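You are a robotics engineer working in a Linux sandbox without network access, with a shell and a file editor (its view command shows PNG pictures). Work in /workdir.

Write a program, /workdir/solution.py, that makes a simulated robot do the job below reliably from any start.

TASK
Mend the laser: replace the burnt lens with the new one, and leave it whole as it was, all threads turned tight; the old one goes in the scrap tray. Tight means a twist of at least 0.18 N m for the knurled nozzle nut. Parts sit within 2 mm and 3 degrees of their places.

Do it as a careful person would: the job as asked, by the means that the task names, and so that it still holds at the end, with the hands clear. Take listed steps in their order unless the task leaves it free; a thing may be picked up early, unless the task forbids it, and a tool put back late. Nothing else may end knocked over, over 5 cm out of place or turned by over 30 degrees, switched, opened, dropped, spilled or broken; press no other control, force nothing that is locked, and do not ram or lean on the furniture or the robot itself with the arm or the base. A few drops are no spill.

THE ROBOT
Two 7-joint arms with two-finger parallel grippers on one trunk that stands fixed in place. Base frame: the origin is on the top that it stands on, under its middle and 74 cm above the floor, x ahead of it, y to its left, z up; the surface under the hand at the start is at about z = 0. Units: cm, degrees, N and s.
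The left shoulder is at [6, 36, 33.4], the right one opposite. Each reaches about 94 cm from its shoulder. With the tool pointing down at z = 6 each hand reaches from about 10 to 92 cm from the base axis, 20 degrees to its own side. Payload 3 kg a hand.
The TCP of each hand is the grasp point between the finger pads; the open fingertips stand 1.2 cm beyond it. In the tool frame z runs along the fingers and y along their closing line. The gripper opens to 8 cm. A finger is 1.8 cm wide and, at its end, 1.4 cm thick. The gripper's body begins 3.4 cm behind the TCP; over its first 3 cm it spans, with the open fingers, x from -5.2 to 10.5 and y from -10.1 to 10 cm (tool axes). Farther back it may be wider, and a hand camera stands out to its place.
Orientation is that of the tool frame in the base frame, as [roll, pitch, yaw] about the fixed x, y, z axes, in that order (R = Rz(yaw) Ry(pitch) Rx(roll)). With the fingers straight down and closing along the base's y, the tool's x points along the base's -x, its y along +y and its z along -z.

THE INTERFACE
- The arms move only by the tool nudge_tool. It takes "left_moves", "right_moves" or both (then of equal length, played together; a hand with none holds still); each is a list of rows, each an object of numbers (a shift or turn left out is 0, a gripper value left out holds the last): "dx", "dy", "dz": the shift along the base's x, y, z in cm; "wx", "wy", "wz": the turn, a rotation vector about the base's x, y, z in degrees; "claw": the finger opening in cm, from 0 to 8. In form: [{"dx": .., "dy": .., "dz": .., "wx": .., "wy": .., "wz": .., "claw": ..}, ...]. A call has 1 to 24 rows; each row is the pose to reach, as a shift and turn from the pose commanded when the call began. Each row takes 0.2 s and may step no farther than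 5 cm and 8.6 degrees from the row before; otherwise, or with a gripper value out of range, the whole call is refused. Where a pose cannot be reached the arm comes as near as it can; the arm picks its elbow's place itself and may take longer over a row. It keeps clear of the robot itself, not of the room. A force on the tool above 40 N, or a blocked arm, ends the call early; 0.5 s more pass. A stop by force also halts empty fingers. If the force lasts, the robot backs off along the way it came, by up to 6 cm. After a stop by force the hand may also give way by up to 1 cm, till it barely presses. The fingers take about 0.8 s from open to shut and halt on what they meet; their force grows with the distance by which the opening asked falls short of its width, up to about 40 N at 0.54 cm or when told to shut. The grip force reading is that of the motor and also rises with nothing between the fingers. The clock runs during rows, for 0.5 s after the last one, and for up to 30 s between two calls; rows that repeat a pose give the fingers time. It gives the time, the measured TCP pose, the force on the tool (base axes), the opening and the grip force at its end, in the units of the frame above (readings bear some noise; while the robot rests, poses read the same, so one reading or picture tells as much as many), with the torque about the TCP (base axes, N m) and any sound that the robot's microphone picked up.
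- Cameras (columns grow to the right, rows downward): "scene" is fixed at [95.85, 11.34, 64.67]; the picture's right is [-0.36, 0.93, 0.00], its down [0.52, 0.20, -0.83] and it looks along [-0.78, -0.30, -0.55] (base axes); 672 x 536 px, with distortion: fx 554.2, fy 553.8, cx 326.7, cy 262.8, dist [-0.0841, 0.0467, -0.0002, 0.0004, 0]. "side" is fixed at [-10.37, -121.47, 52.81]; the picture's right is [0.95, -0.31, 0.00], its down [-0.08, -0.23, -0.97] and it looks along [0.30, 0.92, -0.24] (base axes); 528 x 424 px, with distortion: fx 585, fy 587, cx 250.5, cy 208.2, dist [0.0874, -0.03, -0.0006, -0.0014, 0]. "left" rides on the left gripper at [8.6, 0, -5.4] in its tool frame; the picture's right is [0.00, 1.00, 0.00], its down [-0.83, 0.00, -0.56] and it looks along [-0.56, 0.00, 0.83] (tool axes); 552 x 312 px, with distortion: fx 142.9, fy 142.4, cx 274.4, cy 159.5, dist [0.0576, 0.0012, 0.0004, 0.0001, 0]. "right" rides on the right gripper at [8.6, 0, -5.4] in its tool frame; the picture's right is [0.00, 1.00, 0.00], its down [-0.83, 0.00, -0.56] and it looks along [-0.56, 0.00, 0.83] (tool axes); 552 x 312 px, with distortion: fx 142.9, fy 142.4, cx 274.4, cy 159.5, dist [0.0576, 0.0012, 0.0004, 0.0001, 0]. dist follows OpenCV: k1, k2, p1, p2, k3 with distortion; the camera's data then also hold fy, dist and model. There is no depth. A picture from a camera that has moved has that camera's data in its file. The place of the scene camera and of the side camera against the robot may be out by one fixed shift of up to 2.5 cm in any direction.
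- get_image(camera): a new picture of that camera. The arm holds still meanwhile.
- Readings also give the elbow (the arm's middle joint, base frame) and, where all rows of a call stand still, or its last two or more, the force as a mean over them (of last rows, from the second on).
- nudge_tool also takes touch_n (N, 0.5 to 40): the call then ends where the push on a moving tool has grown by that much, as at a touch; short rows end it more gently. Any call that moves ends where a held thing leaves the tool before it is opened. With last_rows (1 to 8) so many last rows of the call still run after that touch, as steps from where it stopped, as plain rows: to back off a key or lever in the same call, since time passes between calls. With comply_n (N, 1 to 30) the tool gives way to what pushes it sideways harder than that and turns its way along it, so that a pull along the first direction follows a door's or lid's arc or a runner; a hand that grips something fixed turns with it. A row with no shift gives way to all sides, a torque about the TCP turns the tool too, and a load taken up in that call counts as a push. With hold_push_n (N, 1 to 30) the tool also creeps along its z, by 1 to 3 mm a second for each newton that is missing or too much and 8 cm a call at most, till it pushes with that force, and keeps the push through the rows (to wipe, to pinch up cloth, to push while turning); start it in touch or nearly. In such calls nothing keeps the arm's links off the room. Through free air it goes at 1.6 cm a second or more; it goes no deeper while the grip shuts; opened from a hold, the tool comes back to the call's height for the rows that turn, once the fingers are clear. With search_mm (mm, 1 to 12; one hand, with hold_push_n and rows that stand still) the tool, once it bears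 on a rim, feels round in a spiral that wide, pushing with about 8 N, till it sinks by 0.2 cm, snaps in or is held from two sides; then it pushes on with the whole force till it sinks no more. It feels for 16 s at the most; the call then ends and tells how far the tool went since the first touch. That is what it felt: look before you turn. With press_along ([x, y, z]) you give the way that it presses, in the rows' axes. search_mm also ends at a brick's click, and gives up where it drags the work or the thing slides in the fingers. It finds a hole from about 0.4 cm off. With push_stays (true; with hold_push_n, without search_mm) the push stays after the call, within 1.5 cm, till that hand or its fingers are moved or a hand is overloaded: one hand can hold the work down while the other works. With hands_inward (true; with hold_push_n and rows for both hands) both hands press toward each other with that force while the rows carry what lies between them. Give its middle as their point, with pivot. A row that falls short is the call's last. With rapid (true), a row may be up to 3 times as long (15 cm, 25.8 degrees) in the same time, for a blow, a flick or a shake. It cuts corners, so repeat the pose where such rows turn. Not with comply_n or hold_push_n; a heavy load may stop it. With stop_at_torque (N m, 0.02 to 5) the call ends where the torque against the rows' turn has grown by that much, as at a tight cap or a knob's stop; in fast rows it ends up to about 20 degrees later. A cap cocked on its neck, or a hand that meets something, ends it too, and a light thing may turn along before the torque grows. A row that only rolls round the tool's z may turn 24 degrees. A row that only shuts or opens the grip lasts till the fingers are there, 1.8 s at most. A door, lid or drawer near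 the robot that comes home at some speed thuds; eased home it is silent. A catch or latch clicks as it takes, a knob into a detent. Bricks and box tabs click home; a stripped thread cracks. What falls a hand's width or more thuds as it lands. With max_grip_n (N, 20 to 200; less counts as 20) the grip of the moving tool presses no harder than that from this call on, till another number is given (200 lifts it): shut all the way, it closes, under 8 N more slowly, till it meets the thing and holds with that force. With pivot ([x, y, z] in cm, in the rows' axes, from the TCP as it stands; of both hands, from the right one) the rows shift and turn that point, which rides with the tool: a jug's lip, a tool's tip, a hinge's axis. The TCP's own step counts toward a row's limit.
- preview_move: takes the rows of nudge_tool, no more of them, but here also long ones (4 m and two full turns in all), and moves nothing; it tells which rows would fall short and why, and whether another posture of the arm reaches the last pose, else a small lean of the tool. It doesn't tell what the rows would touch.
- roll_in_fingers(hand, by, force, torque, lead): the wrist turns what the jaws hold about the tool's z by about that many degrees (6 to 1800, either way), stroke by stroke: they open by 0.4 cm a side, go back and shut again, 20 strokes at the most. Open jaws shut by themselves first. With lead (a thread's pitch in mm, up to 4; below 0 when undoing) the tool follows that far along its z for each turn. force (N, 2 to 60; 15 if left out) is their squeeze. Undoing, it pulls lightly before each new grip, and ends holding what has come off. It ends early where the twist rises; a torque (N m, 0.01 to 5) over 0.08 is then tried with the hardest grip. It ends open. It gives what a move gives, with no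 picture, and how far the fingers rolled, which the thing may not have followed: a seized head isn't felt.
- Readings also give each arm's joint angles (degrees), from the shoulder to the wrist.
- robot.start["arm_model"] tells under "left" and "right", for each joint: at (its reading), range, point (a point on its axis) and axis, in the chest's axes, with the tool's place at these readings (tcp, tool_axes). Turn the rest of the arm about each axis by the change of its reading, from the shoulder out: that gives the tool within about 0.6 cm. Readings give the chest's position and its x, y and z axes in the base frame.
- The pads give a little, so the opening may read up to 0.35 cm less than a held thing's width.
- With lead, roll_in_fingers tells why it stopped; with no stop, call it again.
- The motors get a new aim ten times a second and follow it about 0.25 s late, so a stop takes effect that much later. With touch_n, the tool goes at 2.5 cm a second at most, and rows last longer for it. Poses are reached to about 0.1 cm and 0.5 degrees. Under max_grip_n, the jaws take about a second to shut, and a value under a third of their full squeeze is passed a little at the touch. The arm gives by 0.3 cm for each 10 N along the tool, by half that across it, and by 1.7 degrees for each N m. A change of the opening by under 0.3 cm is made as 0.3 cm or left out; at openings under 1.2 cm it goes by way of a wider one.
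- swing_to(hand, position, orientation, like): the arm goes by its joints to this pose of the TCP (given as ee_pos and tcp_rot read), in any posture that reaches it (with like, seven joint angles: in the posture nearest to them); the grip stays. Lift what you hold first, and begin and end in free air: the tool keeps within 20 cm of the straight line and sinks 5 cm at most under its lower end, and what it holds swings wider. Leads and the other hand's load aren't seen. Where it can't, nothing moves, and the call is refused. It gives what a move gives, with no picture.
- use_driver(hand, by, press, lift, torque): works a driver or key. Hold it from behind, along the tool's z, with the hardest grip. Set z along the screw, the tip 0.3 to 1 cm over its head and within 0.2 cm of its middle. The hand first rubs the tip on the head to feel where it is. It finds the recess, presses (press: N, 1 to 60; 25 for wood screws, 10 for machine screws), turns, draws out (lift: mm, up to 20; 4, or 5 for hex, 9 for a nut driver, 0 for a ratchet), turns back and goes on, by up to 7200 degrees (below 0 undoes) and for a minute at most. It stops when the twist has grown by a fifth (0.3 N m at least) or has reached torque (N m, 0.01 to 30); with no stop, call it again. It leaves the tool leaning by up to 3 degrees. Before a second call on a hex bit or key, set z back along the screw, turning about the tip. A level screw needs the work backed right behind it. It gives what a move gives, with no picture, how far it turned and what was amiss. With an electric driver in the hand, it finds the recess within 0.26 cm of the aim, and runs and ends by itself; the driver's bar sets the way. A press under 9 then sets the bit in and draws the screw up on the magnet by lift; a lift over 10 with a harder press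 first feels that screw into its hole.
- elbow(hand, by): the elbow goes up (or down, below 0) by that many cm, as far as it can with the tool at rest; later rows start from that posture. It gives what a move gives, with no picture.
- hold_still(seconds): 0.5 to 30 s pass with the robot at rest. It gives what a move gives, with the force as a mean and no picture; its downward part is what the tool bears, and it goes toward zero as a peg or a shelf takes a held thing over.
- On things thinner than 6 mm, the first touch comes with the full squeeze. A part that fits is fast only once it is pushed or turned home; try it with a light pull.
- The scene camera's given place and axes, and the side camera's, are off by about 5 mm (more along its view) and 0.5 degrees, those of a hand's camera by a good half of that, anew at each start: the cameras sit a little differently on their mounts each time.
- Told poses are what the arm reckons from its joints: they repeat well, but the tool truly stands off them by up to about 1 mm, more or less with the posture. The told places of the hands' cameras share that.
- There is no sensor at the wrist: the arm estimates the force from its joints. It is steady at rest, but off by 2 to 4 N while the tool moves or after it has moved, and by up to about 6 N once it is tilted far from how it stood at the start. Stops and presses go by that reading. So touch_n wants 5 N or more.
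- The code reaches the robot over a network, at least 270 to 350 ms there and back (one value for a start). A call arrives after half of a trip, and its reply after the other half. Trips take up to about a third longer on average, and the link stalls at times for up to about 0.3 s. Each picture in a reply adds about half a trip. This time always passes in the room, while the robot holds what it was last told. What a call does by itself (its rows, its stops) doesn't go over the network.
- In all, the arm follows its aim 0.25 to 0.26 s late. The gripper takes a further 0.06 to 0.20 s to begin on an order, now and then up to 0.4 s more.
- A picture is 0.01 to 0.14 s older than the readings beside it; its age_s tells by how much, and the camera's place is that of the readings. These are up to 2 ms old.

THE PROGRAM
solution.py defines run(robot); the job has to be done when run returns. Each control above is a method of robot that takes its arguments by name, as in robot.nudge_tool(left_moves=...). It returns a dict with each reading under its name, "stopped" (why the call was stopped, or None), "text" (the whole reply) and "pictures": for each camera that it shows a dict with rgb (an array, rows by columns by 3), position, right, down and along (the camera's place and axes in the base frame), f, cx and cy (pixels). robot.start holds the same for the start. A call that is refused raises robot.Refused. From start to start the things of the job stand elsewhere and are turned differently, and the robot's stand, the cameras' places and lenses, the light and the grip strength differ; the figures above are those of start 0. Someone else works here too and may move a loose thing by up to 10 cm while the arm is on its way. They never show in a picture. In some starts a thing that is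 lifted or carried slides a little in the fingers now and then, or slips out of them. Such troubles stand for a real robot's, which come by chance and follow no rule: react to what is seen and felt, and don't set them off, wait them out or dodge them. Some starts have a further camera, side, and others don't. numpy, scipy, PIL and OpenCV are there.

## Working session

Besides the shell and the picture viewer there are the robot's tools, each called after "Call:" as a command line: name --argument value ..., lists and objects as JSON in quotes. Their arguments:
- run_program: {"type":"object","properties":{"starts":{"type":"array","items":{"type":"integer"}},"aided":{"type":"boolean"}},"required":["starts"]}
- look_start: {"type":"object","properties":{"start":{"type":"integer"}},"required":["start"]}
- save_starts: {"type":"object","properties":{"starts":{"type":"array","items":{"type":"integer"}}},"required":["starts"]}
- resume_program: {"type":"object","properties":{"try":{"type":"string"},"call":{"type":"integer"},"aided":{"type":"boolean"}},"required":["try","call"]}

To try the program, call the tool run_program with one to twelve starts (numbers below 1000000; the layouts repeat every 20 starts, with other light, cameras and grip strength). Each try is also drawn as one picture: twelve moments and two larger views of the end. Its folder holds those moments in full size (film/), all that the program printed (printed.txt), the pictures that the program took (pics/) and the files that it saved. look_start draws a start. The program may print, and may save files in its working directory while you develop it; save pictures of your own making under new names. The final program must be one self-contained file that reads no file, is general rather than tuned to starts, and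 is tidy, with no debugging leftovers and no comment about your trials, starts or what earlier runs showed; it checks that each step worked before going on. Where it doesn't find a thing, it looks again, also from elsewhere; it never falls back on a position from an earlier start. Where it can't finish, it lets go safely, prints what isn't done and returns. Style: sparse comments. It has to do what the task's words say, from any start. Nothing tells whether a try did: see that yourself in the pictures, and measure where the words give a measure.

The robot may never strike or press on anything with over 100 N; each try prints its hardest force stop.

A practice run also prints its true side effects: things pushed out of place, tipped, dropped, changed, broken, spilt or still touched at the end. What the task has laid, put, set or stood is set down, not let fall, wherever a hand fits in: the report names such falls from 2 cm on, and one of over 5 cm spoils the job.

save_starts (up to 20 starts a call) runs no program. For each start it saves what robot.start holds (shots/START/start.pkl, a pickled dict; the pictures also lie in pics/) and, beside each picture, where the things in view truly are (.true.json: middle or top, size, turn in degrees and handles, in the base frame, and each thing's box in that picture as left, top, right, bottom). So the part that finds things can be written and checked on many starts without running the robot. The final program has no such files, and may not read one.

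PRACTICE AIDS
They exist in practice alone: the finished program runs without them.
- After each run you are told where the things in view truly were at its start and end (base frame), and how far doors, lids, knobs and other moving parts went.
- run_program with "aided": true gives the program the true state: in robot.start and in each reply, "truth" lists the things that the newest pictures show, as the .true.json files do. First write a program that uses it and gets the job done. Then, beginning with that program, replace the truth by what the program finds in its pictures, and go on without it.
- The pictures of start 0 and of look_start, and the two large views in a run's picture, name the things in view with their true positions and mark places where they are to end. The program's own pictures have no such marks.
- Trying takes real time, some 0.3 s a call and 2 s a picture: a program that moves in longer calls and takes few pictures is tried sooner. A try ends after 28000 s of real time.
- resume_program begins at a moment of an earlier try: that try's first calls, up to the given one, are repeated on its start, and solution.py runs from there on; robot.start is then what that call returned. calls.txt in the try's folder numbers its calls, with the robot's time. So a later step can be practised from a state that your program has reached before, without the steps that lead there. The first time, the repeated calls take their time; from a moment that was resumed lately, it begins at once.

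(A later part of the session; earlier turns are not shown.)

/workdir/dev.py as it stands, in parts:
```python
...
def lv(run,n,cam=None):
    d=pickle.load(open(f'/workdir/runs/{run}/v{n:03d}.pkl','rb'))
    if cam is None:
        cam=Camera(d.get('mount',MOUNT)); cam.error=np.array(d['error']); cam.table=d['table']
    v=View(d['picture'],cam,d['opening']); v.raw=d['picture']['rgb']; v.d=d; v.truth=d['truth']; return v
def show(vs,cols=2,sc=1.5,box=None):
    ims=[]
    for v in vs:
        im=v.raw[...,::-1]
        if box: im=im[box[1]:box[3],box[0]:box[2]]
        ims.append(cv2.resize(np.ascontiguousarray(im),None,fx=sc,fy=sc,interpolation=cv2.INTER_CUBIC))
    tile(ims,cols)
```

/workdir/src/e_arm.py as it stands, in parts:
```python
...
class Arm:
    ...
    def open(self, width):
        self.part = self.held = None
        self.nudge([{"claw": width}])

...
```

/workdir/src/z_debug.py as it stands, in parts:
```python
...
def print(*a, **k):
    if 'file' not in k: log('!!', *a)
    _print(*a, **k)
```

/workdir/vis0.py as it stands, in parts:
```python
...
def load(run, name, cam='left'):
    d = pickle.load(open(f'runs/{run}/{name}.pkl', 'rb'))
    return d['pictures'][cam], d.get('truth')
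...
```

```bash
cd /workdir; sed -n 1,140p runs/012_start0/log.txt | cut -c1-210
```

```text
[2|1]    r move<use<survey [ 35.96 -55.95  48.01] yaw -33.6 tilt 0.1 F [0.9, -0.2, 1.8] Tz 0.04 w 8.0 g 0.0 q7 7.0  
[2|2]    preview l [32.  0. 40.] yaw -9 tilt 0 True
[5|3]    l move<overviews<survey [32.   -0.01 40.03] yaw -8.9 tilt 0.2 F [-0.1, 1.3, -0.3] Tz 0.08 w 8.0 g 0.0 q7 35.8  
[5|4] look 1 look<overviews<survey lag [-0.    0.02  0.  ]
[8|5]    l roll<overviews<survey [32.   -0.04 40.  ] yaw 170.6 tilt 0.4 F [1.1, 0.1, -0.5] Tz 0.09 w 8.0 g 0.0 q7 -136.4  
[8|6] look 2 look<overviews<survey lag [0.18 0.18 0.04]
[8|6]    search [ 31.2 -10.8   0. ] yaw -0 score 0.97
[8|6]    fit survey<run<<module> at [ 31.08 -10.47   0.  ] d [-0.12  0.33  0.  ] [-0.   -0.    0.08] support 0.77
[12|7]    l move<travel<calibrate [ 31.07 -10.39  19.01] yaw -178.7 tilt 0.3 F [1.2, -1.0, -0.1] Tz 0.09 w 8.0 g 0.0 q7 -115.9  
[12|8] look 3 look<calibrate<survey lag [0.18 0.17 0.03]
[15|9]    l roll<calibrate<survey [ 31.05 -10.4   19.01] yaw -89.3 tilt 0.4 F [0.0, -0.1, -0.6] Tz 0.01 w 8.0 g 0.1 q7 -27.2  
[15|10] look 4 look<calibrate<survey lag [-0.    0.13  0.  ]
[17|11]    l roll<calibrate<survey [ 31.08 -10.39  18.99] yaw -0.4 tilt 0.4 F [0.9, -1.4, -0.5] Tz 0.04 w 8.0 g 0.1 q7 61.4  
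[17|12] look 5 look<calibrate<survey lag [-0.   -0.04  0.01]
[17|12]    fit calibrate<survey<run at [ 31.11 -10.88  -0.  ] d [ 0.03 -0.41 -0.  ] [ 0.    0.   -0.18] support 0.93 cam [-0.27  0.14 -0.06  0.4  -0.15 -0.01]
[19|13]    l open<calibrate<survey [ 31.08 -10.39  19.  ] yaw -0.9 tilt 0.4 F [1.0, -1.1, -0.6] Tz 0.03 w 3.29 g 0.0 q7 60.8  
[21|14]    l move<calibrate<survey [ 31.12 -16.32  18.98] yaw -0.9 tilt 0.1 F [1.6, -0.8, 0.6] Tz 0.09 w 3.29 g 0.1 q7 63.0  
[23|15]    l move<calibrate<survey [ 31.04 -16.43  13.41] yaw -0.9 tilt 0.1 F [-0.2, -0.7, 0.3] Tz 0.07 w 3.29 g 0.1 q7 62.9  
[23|16] look 6 calibrate<survey<run lag [ 0.02 -0.04  0.03]
[26|17]    l roll<calibrate<survey [ 31.14 -16.4   13.44] yaw -179.1 tilt 0.1 F [0.7, -1.1, 0.0] Tz 0.07 w 3.29 g 0.0 q7 -102.5  
[26|18] look 7 calibrate<survey<run lag [0.17 0.15 0.04]
[26|18]    fit calibrate<survey<run at [ 31.11 -10.87  -0.  ] d [-0.    0.01 -0.  ] [0.   0.   0.15] support 0.89 cam [-0.29  0.09 -0.06  0.28 -0.08 -0.12]
[26|18]    search [ 15.6 -23.2   0. ] yaw -0 score 0.90
[26|18]    fit sight<survey<run at [ 15.67 -23.01  -0.  ] d [ 0.07  0.19 -0.  ] [ 0.  0. -0.] support 0.73
[26|18] -> sight new lens True [([15.6, -23.1, 1.0], -178.0, 0)]
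[26|18]    search [31.  18.8  0. ] yaw -0 score 0.91
[26|18] -> sight scrap tray True [([31.0, 19.0, 1.4], -90.0, 0)]
[26|18] == transfer nozzle nut
[30|19]    l move<travel<approach_fitted [ 31.1  -16.42  14.89] yaw -178.6 tilt 0.1 F [1.1, 0.8, -0.1] Tz 0.06 w 3.29 g 0.1 q7 -102.9  
[31|20]    l move<travel<approach_fitted [ 31.13 -16.4   15.  ] yaw -179.8 tilt 0.4 F [0.8, -0.1, -0.3] Tz 0.06 w 3.29 g 0.0 q7 -103.5  
[33|21]    l move<travel<approach_fitted [ 31.06 -16.35  14.47] yaw 179.7 tilt 0.1 F [-0.5, -1.1, 0.1] Tz 0.08 w 3.29 g 0.0 q7 -104.2  
[35|22]    l move<approach_fitted<take_out [ 31.13 -16.39  12.36] yaw -179.9 tilt 0.2 F [1.4, 0.5, 0.0] Tz 0.11 w 3.29 g 0.0 q7 -102.6  
[37|23]    l move<approach_fitted<take_out [ 31.15 -16.39  11.88] yaw -179.9 tilt 0.2 F [1.3, 0.2, 0.6] Tz 0.09 w 3.29 g 0.1 q7 -102.3  
[38|24]    l settle<approach_fitted<take_out [ 31.08 -16.35  11.88] yaw -179.9 tilt 0.2 F [1.8, -0.6, 1.0] Tz 0.04 w 3.29 g 0.0 q7 -102.3  
[40|25]    l roll<wind_up<unscrew [ 31.1  -16.34  11.89] yaw 93.4 tilt 0.1 F [0.3, -0.4, 0.0] Tz 0.11 w 3.29 g 0.0 q7 -180.6  
[42|26]    l close<unscrew<take_out [ 31.04 -16.34  11.88] yaw 93.6 tilt 0.1 F [-0.9, -0.6, 1.0] Tz 0.12 w 2.5 g 39.6 q7 -180.2  
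[45|27]    l stroke<unscrew<take_out [ 31.13 -16.42  11.96] yaw 21.6 tilt 0.2 F [-0.8, -4.6, 0.2] Tz 0.06 w 2.5 g 39.6 q7 82.3  
[49|28]    l regrip<unscrew<take_out [ 31.03 -16.41  11.98] yaw 93.3 tilt 0.2 F [-1.4, 0.3, 1.5] Tz 0.07 w 2.44 g 39.8 q7 -180.8  
[53|29]    l stroke<unscrew<take_out [ 31.12 -16.43  12.06] yaw 21.8 tilt 0.1 F [0.1, -4.0, -0.9] Tz 0.08 w 2.44 g 40.1 q7 82.3  
[58|30]    l regrip<unscrew<take_out [ 31.03 -16.4   11.98] yaw 92.8 tilt 0.1 F [-1.2, -1.0, 0.1] Tz 0.04 w 2.5 g 39.9 q7 -181.2  
[61|31]    l stroke<unscrew<take_out [ 31.1  -16.45  12.07] yaw 21.4 tilt 0.3 F [-0.6, -4.1, -1.0] Tz 0.12 w 2.5 g 40.3 q7 82.1  
[66|32]    l regrip<unscrew<take_out [ 31.02 -16.44  12.08] yaw 92.2 tilt 0.3 F [-0.2, -4.1, -0.8] Tz 0.08 w 2.48 g 40.0 q7 -181.6  
[69|33]    l stroke<unscrew<take_out [ 31.09 -16.43  12.17] yaw 20.4 tilt 0.3 F [3.0, -4.7, -0.5] Tz 0.1 w 2.48 g 40.0 q7 81.4  
[74|34]    l regrip<unscrew<take_out [ 31.03 -16.38  12.22] yaw 91.9 tilt 0.2 F [-1.1, -2.2, 0.8] Tz 0.05 w 2.45 g 40.6 q7 -182.1  
[77|35]    l stroke<unscrew<take_out [ 31.1  -16.43  12.33] yaw 20.4 tilt 0.2 F [1.6, -4.6, -0.7] Tz 0.06 w 2.45 g 40.3 q7 81.4  
[82|36]    l regrip<unscrew<take_out [ 31.02 -16.35  12.24] yaw 91.7 tilt 0.1 F [0.9, -2.0, -0.8] Tz 0.05 w 2.5 g 40.0 q7 -182.4  
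[85|37]    l stroke<unscrew<take_out [ 31.12 -16.43  12.33] yaw 20.1 tilt 0.3 F [-1.1, -4.4, -0.1] Tz 0.18 w 2.5 g 40.2 q7 81.1  
[90|38]    l regrip<unscrew<take_out [ 31.04 -16.39  12.33] yaw 91.0 tilt 0.1 F [-2.1, -0.3, -0.5] Tz 0.0 w 2.46 g 40.3 q7 -184.0  
[93|39]    l stroke<unscrew<take_out [ 31.07 -16.45  12.41] yaw 19.6 tilt 0.2 F [1.5, -4.4, -0.4] Tz 0.15 w 2.45 g 39.4 q7 80.6  
[95|40]    l pulls_free<unscrew<take_out [ 31.07 -16.45  12.41] yaw 19.7 tilt 0.1 F [1.2, -2.1, -0.5] Tz 0.08 w 2.45 g 39.8 q7 80.7 stopped in row 3 (left hand): the force on the tool changed by as much as was 
[100|41]    l regrip<unscrew<take_out [ 31.04 -16.42  12.51] yaw 90.5 tilt 0.2 F [0.0, -2.5, 1.6] Tz 0.02 w 2.45 g 40.0 q7 -183.4  
[103|42]    l stroke<unscrew<take_out [ 31.1  -16.39  12.55] yaw 18.5 tilt 0.5 F [-0.2, -4.7, 0.1] Tz 0.07 w 2.44 g 39.9 q7 80.5  
[106|43]    l pulls_free<unscrew<take_out [ 31.12 -16.34  13.46] yaw 18.5 tilt 0.3 F [2.2, -0.9, -0.6] Tz 0.08 w 2.44 g 40.2 q7 80.6  
[108|44]    l move<take_out<transfer [ 31.09 -16.35  15.21] yaw 18.5 tilt 0.3 F [0.9, -0.6, -0.3] Tz 0.11 w 2.44 g 40.1 q7 80.9  
[108|45]    preview l [ 32.02 -28.01   2.05] yaw 118 tilt 0 True
[114|46]    l move<travel<park [ 31.65 -23.45  12.72] yaw -138.8 tilt 0.1 F [1.3, -0.6, 0.6] Tz 0.08 w 2.44 g 39.8 q7 -62.7  
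[118|47]    l move<travel<park [ 31.96 -28.    11.07] yaw 118.5 tilt 0.3 F [0.9, -1.5, -1.9] Tz 0.02 w 2.44 g 40.3 q7 -154.8  
[120|48]    l move<travel<park [ 32.06 -28.03   5.04] yaw 118.5 tilt 0.7 F [1.3, -0.8, -0.7] Tz 0.08 w 2.44 g 39.8 q7 -153.0  
[121|49]    l move<set_down<park [ 32.04 -28.01   3.53] yaw 118.5 tilt 0.7 F [1.5, -1.8, -0.4] Tz 0.13 w 2.44 g 39.6 q7 -152.7  
[124|50]    l lower<set_down<park [ 32.03 -28.02   2.17] yaw 118.5 tilt 0.2 F [0.4, -0.6, 0.9] Tz 0.1 w 2.44 g 39.4 q7 -152.8 stopped in row 12 (left hand): the force on the tool changed by as much as was asked
[126|51]    l open<set_down<park [ 32.03 -28.02   2.16] yaw 118.5 tilt 0.1 F [0.6, -1.2, 0.8] Tz 0.09 w 4.14 g 0.1 q7 -152.9  
[128|52]    l move<set_down<park [ 31.92 -27.95   6.62] yaw 118.5 tilt 0.1 F [0.3, -0.8, -1.1] Tz 0.0 w 4.14 g 0.1 q7 -153.5  
[128|53] look 8 look<park<transfer lag [0.22 0.03 0.02]
[128|53]    search [ 32.2  -28.22   0.  ] yaw -0 score 1.02
[128|53]    fit sight<park<transfer at [ 32.13 -28.     0.  ] d [-0.08  0.21  0.  ] [ 0.  0. -0.] support 0.93
[128|53] -> sight nozzle nut True [([31.0, -5.5, 10.6], -90.0, 0), ([32.0, -28.1, 0.8], 155.0, 0)]
[128|53] == transfer nozzle nut
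[130|54]    l open<approach_fitted<take_out [ 31.93 -27.95   6.62] yaw 118.5 tilt 0.1 F [0.3, -0.8, -1.1] Tz 0.0 w 3.24 g 0.1 q7 -153.5  
[132|55]    l move<travel<approach_fitted [ 31.99 -27.96  17.18] yaw 118.5 tilt 0.1 F [-0.2, -1.0, -1.0] Tz 0.08 w 3.24 g 0.1 q7 -156.2  
[135|56]    l move<travel<approach_fitted [31.08 -5.38 17.11] yaw -179.9 tilt 0.3 F [1.3, -1.1, 0.7] Tz 0.03 w 3.24 g 0.1 q7 -116.4  
[137|57]    l move<travel<approach_fitted [31.11 -5.4  14.55] yaw -179.9 tilt 0.2 F [-0.3, -0.9, 0.4] Tz 0.05 w 3.24 g 0.0 q7 -112.7  
[139|58]    l move<approach_fitted<take_out [31.13 -5.34 12.32] yaw -179.9 tilt 0.2 F [0.7, -0.6, 0.4] Tz 0.05 w 3.24 g 0.0 q7 -109.2  
[141|59]    l move<approach_fitted<take_out [31.04 -5.37 11.83] yaw -179.9 tilt 0.3 F [0.4, -0.4, -0.3] Tz 0.1 w 3.24 g 0.0 q7 -108.4  
[142|60]    l settle<approach_fitted<take_out [31.19 -5.42 11.85] yaw -179.9 tilt 0.2 F [-0.1, -0.7, -0.6] Tz 0.07 w 3.24 g 0.2 q7 -108.4  
[143|61]    l settle<approach_fitted<take_out [31.03 -5.37 11.81] yaw -179.9 tilt 0.3 F [0.4, -1.1, -0.6] Tz 0.0 w 3.24 g 0.1 q7 -108.4  
[145|62]    l roll<wind_up<unscrew [31.13 -5.37 11.92] yaw 98.8 tilt 0.4 F [1.9, -2.4, 0.5] Tz 0.0 w 3.24 g 0.1 q7 -182.5  
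[147|63]    l close<unscrew<take_out [30.99 -5.4  11.9 ] yaw 99.2 tilt 0.4 F [-0.8, -1.6, 0.5] Tz 0.0 w 2.46 g 40.1 q7 -182.1  
[150|64]    l stroke<unscrew<take_out [31.05 -5.44 11.95] yaw 27.7 tilt 0.2 F [2.3, -5.4, -1.4] Tz 0.03 w 2.45 g 40.1 q7 89.3  
[155|65]    l regrip<unscrew<take_out [31.   -5.33 11.95] yaw 98.9 tilt 0.3 F [-1.2, -1.6, -0.7] Tz 0.03 w 2.48 g 40.0 q7 -182.8  
[158|66]    l stroke<unscrew<take_out [31.13 -5.4  12.02] yaw 27.1 tilt 0.1 F [-1.3, -4.6, -0.4] Tz 0.07 w 2.48 g 39.3 q7 88.3  
[163|67]    l regrip<unscrew<take_out [31.   -5.36 12.05] yaw 98.4 tilt 0.4 F [-2.0, -1.5, 0.2] Tz -0.02 w 2.5 g 40.3 q7 -183.9  
[166|68]    l stroke<unscrew<take_out [31.12 -5.41 12.12] yaw 27.0 tilt 0.1 F [-1.2, -3.7, -1.4] Tz -0.01 w 2.5 g 40.1 q7 88.2  
[171|69]    l regrip<unscrew<take_out [31.01 -5.35 12.16] yaw 97.9 tilt 0.4 F [-0.4, -2.3, -0.1] Tz -0.05 w 2.45 g 40.6 q7 -184.4  
[174|70]    l stroke<unscrew<take_out [31.11 -5.39 12.23] yaw 26.5 tilt 0.2 F [0.4, -4.1, -0.8] Tz 0.07 w 2.45 g 40.1 q7 87.9  
[179|71]    l regrip<unscrew<take_out [31.01 -5.37 12.25] yaw 97.2 tilt 0.3 F [-0.1, -2.8, 1.2] Tz 0.04 w 2.5 g 39.2 q7 -186.0  
[182|72]    l stroke<unscrew<take_out [31.11 -5.41 12.29] yaw 25.8 tilt 0.2 F [1.5, -4.3, 1.2] Tz 0.06 w 2.5 g 40.1 q7 87.0  
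[187|73]    l regrip<unscrew<take_out [31.01 -5.37 12.28] yaw 96.9 tilt 0.3 F [0.1, -1.1, -0.8] Tz -0.03 w 2.47 g 40.0 q7 -186.3  
[190|74]    l stroke<unscrew<take_out [31.02 -5.45 12.37] yaw 25.0 tilt 0.2 F [-2.5, -5.5, 0.3] Tz 0.06 w 2.45 g 40.4 q7 86.5  
[196|75]    l regrip<unscrew<take_out [31.01 -5.35 12.38] yaw 96.7 tilt 0.2 F [-3.6, 0.4, -0.8] Tz -0.03 w 2.48 g 40.2 q7 -185.9  
[199|76]    l stroke<unscrew<take_out [31.12 -5.43 12.44] yaw 25.1 tilt 0.3 F [-1.0, -5.1, -1.4] Tz 0.07 w 2.48 g 40.3 q7 86.9  
[201|77]    l pulls_free<unscrew<take_out [31.12 -5.43 12.44] yaw 24.9 tilt 0.2 F [-1.6, -2.2, -1.4] Tz 0.09 w 2.48 g 39.7 q7 86.7 stopped in row 3 (left hand): the force on the tool changed by as much as was a
[205|78]    l regrip<unscrew<take_out [31.01 -5.35 12.44] yaw 96.3 tilt 0.2 F [0.8, 0.1, -1.4] Tz -0.06 w 2.5 g 40.0 q7 -185.6  
[209|79]    l stroke<unscrew<take_out [31.12 -5.37 12.57] yaw 24.3 tilt 0.4 F [2.3, -4.3, 0.0] Tz 0.02 w 2.5 g 40.0 q7 86.6  
[211|80]    l pulls_free<unscrew<take_out [31.09 -5.33 13.51] yaw 24.1 tilt 0.3 F [0.3, -0.6, -0.6] Tz 0.0 w 2.5 g 40.1 q7 85.8  
[213|81]    l move<take_out<transfer [31.09 -5.35 15.21] yaw 24.1 tilt 0.3 F [-0.6, -1.3, -1.0] Tz -0.02 w 2.5 g 39.9 q7 85.1  
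[213|82]    preview l [32.    5.98  2.05] yaw -76 tilt 0 True
[218|83]    l move<travel<park [31.93  6.01 11.1 ] yaw -75.4 tilt 0.3 F [0.9, 0.0, -1.8] Tz 0.01 w 2.5 g 40.0 q7 -25.8  
[220|84]    l move<travel<park [32.02  5.98  5.  ] yaw -76.4 tilt 0.2 F [1.4, -1.2, -1.1] Tz -0.04 w 2.5 g 39.7 q7 -19.0  
[222|85]    l move<set_down<park [32.04  5.96  3.54] yaw -75.9 tilt 0.8 F [1.7, -1.4, 0.9] Tz 0.02 w 2.5 g 39.9 q7 -18.5  
[225|86]    l lower<set_down<park [32.    5.93  2.14] yaw -75.8 tilt 0.4 F [0.2, -2.3, -0.8] Tz 0.09 w 2.5 g 40.1 q7 -16.6 stopped in row 12 (left hand): the force on the tool changed by as much as was asked; t
[226|87]    l open<set_down<park [32.    5.93  2.13] yaw -75.8 tilt 0.4 F [0.1, -2.3, -0.6] Tz 0.09 w 4.09 g 0.1 q7 -16.6  
[228|88]    l move<set_down<park [31.97  6.01  6.66] yaw -75.8 tilt 0.4 F [2.9, -2.0, -2.5] Tz 0.0 w 4.09 g 0.0 q7 -20.7  
[228|89] look 9 look<park<transfer lag [-0.01  0.12  0.02]
[228|89]    search [32.    6.15  0.  ] yaw -0 score 1.02
[228|89]    fit sight<park<transfer at [32.06  6.1   0.  ] d [ 0.06 -0.05  0.  ] [ 0.  0. -0.] support 0.93
[228|89] -> sight nozzle nut True [([32.0, 6.0, 0.8], -52.0, 0), ([32.0, -28.1, 0.8], 155.0, 0)]
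[228|89] == transfer gas nozzle
[231|90]    l open<approach_fitted<take_out [31.97  6.01  6.65] yaw -75.8 tilt 0.4 F [2.9, -2.0, -2.5] Tz 0.0 w 4.39 g 0.1 q7 -20.7  
[233|91]    l move<travel<approach_fitted [31.92  6.02 17.11] yaw -75.8 tilt 0.4 F [-0.4, -0.7, -1.0] Tz 0.05 w 4.39 g 0.1 q7 -30.9  
[237|92]    l move<travel<approach_fitted [ 31.16 -10.9   18.2 ] yaw 180.0 tilt 0.1 F [-0.8, -0.6, -1.1] Tz 0.07 w 4.39 g 0.1 q7 -113.4  
[241|93]    l move<approach_fitted<take_out [ 31.09 -10.9   12.41] yaw -179.9 tilt 0.1 F [0.8, -0.8, 1.3] Tz -0.01 w 4.39 g 0.0 q7 -109.5  
[242|94]    l move<approach_fitted<take_out [ 31.11 -10.9   11.97] yaw -179.9 tilt 0.4 F [0.7, -0.5, 0.9] Tz 0.02 w 4.39 g 0.0 q7 -109.1  
[244|95]    l settle<approach_fitted<take_out [ 31.17 -10.82  11.91] yaw -179.9 tilt 0.1 F [0.1, -1.5, 0.3] Tz 0.12 w 4.39 g 0.2 q7 -109.2  
[245|96]    l settle<approach_fitted<take_out [ 31.05 -10.86  11.9 ] yaw -179.9 tilt 0.1 F [-0.3, -1.0, -0.1] Tz 0.09 w 4.39 g 0.0 q7 -109.0  
[247|97]    l close<grip<take_out [ 31.06 -10.88  11.91] yaw -179.9 tilt 0.1 F [-0.3, -1.1, -0.1] Tz 0.09 w 3.16 g 40.4 q7 -109.0  
[250|98]    l move<take_out<transfer [ 31.1  -10.87  15.85] yaw -179.9 tilt 0.1 F [2.2, -1.9, -3.1] Tz 0.02 w 3.16 g 39.4 q7 -111.7  
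[250|99]    preview l [18.05 -7.99  2.91] yaw 0 tilt 0 True
[252|100]    l move<travel<park [ 31.08 -10.87  16.44] yaw -179.9 tilt 0.1 F [1.1, -0.7, -2.0] Tz -0.1 w 3.16 g 39.5 q7 -112.0  
[258|101]    l move<travel<park [19.78 -8.35 16.37] yaw -23.7 tilt 0.1 F [0.3, -1.2, -3.3] Tz 0.11 w 3.16 g 40.1 q7 50.4  
[260|102]    l move<travel<park [18.04 -8.02 16.41] yaw 0.0 tilt 0.2 F [0.9, -1.6, -4.0] Tz 0.01 w 3.16 g 40.2 q7 75.0  
[262|103]    l move<travel<park [18.04 -7.95  5.87] yaw 0.2 tilt 0.4 F [0.1, 0.7, -2.6] Tz 0.1 w 3.16 g 40.1 q7 84.2  
[263|104]    l move<set_down<park [18.07 -8.02  4.43] yaw 0.3 tilt 0.4 F [-0.2, -2.1, -2.9] Tz 0.1 w 3.16 g 40.2 q7 84.3  
[267|105]    l lower<set_down<park [18.02 -7.99  2.93] yaw -0.2 tilt 0.3 F [2.5, -1.9, -1.7] Tz 0.09 w 3.16 g 40.5 q7 85.2 stopped in row 12 (left hand): the force on the tool changed by as much as was asked; t
[268|106]    l open<set_down<park [18.03 -7.98  2.93] yaw -0.3 tilt 0.3 F [1.8, -0.9, 0.0] Tz 0.09 w 4.66 g 0.0 q7 85.2  
[270|107]    l move<set_down<park [18.07 -7.99  8.57] yaw -0.3 tilt 0.3 F [-0.4, -1.7, -1.3] Tz 0.02 w 4.66 g 0.1 q7 80.8  
[270|108] look 10 look<park<transfer lag [-0.01 -0.05  0.  ]
[270|108]    search [18.32 -8.07  0.  ] yaw -0 score 1.02
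[270|108]    fit sight<park<transfer at [18.12 -7.89  0.  ] d [-0.2   0.18  0.  ] [ 0.    0.   -0.22] support 0.99
[270|108] -> sight gas nozzle True [([18.0, -8.0, 3.0], 90.0, 0)]
[270|108] == transfer pressure ring
[273|109]    l open<approach_fitted<take_out [18.07 -7.99  8.56] yaw -0.3 tilt 0.3 F [-0.5, -1.7, -1.4] Tz 0.02 w 6.36 g 0.1 q7 80.8  
[274|110]    l move<travel<approach_fitted [18.06 -7.98 14.58] yaw -0.2 tilt 0.3 F [1.3, 0.5, -0.6] Tz -0.06 w 6.36 g 0.1 q7 75.9  
[278|111]    l move<travel<approach_fitted [ 31.12 -10.86  14.54] yaw -90.0 tilt 0.4 F [0.6, -1.3, -0.7] Tz 0.06 w 6.36 g 0.0 q7 -21.9  
[280|112]    l move<travel<approach_fitted [ 31.08 -10.85  12.2 ] yaw -90.0 tilt 0.1 F [1.4, -1.1, -0.7] Tz -0.08 w 6.36 g 0.0 q7 -20.2  
[282|113]    l move<approach_fitted<take_out [ 31.13 -10.97   9.78] yaw -90.0 tilt 0.5 F [1.2, -0.6, -0.3] Tz 0.03 w 6.36 g 0.1 q7 -17.9  
[284|114]    l move<approach_fitted<take_out [ 31.09 -10.85   9.36] yaw -90.0 tilt 0.1 F [1.1, -0.8, -0.4] Tz 0.09 w 6.36 g 0.1 q7 -18.4  
[285|115]    l settle<approach_fitted<take_out [ 31.08 -10.86   9.25] yaw -90.0 tilt 0.1 F [1.0, -1.1, -0.1] Tz 0.0 w 6.36 g 0.1 q7 -18.3  
[287|116]    l close<grip<take_out [ 31.07 -10.84   9.24] yaw -89.8 tilt 0.3 F [0.4, -0.3, 0.4] Tz 0.04 w 5.11 g 39.6 q7 -18.1  
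[289|117]    l move<take_out<transfer [ 31.12 -10.8   11.69] yaw -89.8 tilt 0.3 F [0.0, -1.2, -3.0] Tz 0.02 w 5.11 g 39.7 q7 -19.7  
[289|118]    preview l [41.99  2.05  1.94] yaw -130 tilt 0 True
```

```bash
cd /workdir; cat > /tmp/a2.py <<'E'
exec(open('/workdir/dev.py').read())
fs=sorted(glob.glob('runs/012_start11/v*.pkl')); d=pickle.load(open(fs[-1],'rb'))
for t in d['truth']: print(t)
vs=[lv('012_start11',n) for n in (9,10,11,12,13,14) if n<=len(fs)]
show(vs,2,1.4)
E
python3 /tmp/a2.py; grep -v "^\[[0-9|]*\]    [lr] " runs/012_start11/log.txt | cut -c1-200 | tail -22
```

```text
{'name': 'lens', 'centre': [22.3, -29.3, 1.0], 'size': [5.2, 5.2, 1.9], 'yaw': -81.0, 'tilt': 0, 'foot_top_z': [0.0, 1.9]}
{'name': 'pressure ring', 'centre': [31.0, -6.0, 8.1], 'size': [5.2, 5.2, 1.7], 'yaw': -90.0, 'tilt': 0, 'foot_top_z': [7.3, 9.0]}
{'name': 'gas nozzle', 'centre': [31.0, -6.0, 12.0], 'size': [13.8, 5.4, 6.0], 'yaw': -90.0, 'tilt': 0, 'foot_top_z': [9.0, 15.0]}
{'name': 'knurled nozzle nut', 'centre': [34.9, 21.2, 1.7], 'size': [2.6, 2.6, 1.6], 'yaw': 16.0, 'tilt': 90, 'foot_top_z': [0.0, 3.4]}
{'name': 'knurled nozzle nut', 'centre': [17.9, -10.0, 0.8], 'size': [2.6, 2.6, 1.6], 'yaw': 56.0, 'tilt': 0, 'foot_top_z': [0.0, 1.6]}
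{'name': 'burnt lens', 'centre': [31.0, -6.0, 6.9], 'size': [5.2, 5.2, 1.9], 'yaw': -90.0, 'tilt': 0, 'foot_top_z': [6.0, 7.9]}
{'name': 'scrap tray', 'top': [31.0, 24.2, 0.4], 'size': [12.0, 10.0], 'yaw': -90.0}
{'name': 'scrap tray', 'centre': [31.0, 24.2, 1.4], 'size': [13.0, 11.0, 2.8], 'yaw': -90.0, 'tilt': 0, 'foot_top_z': [0.0, 2.8]}
{'name': 'leaflet', 'centre': [61.6, -6.1, 13.3], 'size': [42.0, 19.3, 26.5], 'yaw': -73.0, 'tilt': 0, 'foot_top_z': [0.0, 26.5]}
[219|90] look 10 look<overviews<hunt lag [ 0.25 -0.14 -0.03]
[219|90]    search [26.43 17.91  0.  ] yaw -0 score 0.61
[219|90]    fit sight<hunt<recover at [26.86 18.57  0.  ] d [0.43 0.66 0.  ] [ 0. -0. -0.] support 0.38
[219|90] -> sight nozzle nut False [([34.9, 21.2, 1.7], 16.0, 90), ([17.9, -10.0, 0.8], 56.0, 0)]
[219|90]    search [ 5.53 -0.47  0.  ] yaw -0 score 0.89
[219|90]    fit sight<hunt<recover at [ 6.11 -1.06 -0.  ] d [ 0.57 -0.59 -0.  ] [ 0. -0. -0.] support 0.43
[219|90] -> sight nozzle nut False [([34.9, 21.2, 1.7], 16.0, 90), ([17.9, -10.0, 0.8], 56.0, 0)]
[219|91]    preview l [32.  0. 40.] yaw -9 tilt 0 True
[227|94] look 11 look<overviews<hunt lag [-0.02  0.04 -0.02]
[229|96] look 12 look<overviews<hunt lag [ 0.29 -0.17 -0.03]
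[229|96]    search [26.43 18.31  0.  ] yaw -0 score 0.61
[229|96]    fit sight<hunt<recover at [26.8 18.9  0. ] d [0.37 0.59 0.  ] [-0.  0. -0.] support 0.58
[229|96] -> sight nozzle nut True [([34.9, 21.2, 1.7], 16.0, 90), ([17.9, -10.0, 0.8], 56.0, 0)]
[231|98]    preview l [26.8  18.9   2.05] yaw 160 tilt 12 True
[235|100] look 13 look<pick_up<transfer lag [ 0.23 -0.18 -0.06]
[235|100]    search [25.2 18.5  0. ] yaw -0 score 0.56
[235|100] -> sight nozzle nut False [([34.9, 21.2, 1.7], 16.0, 90), ([17.9, -10.0, 0.8], 56.0, 0)]
[235|100] == hunt nozzle nut
[240|102] !! the left hand was held up on its way; trying again
[240|102] == recover nozzle nut
[243|104] == hunt nozzle nut
[247|106] !! Stopped: the left hand was held up on its way. Not done: take off the nozzle nut; take off the gas nozzle; take off the pressure ring; put the burnt lens in the scrap tray; fit the new le
```

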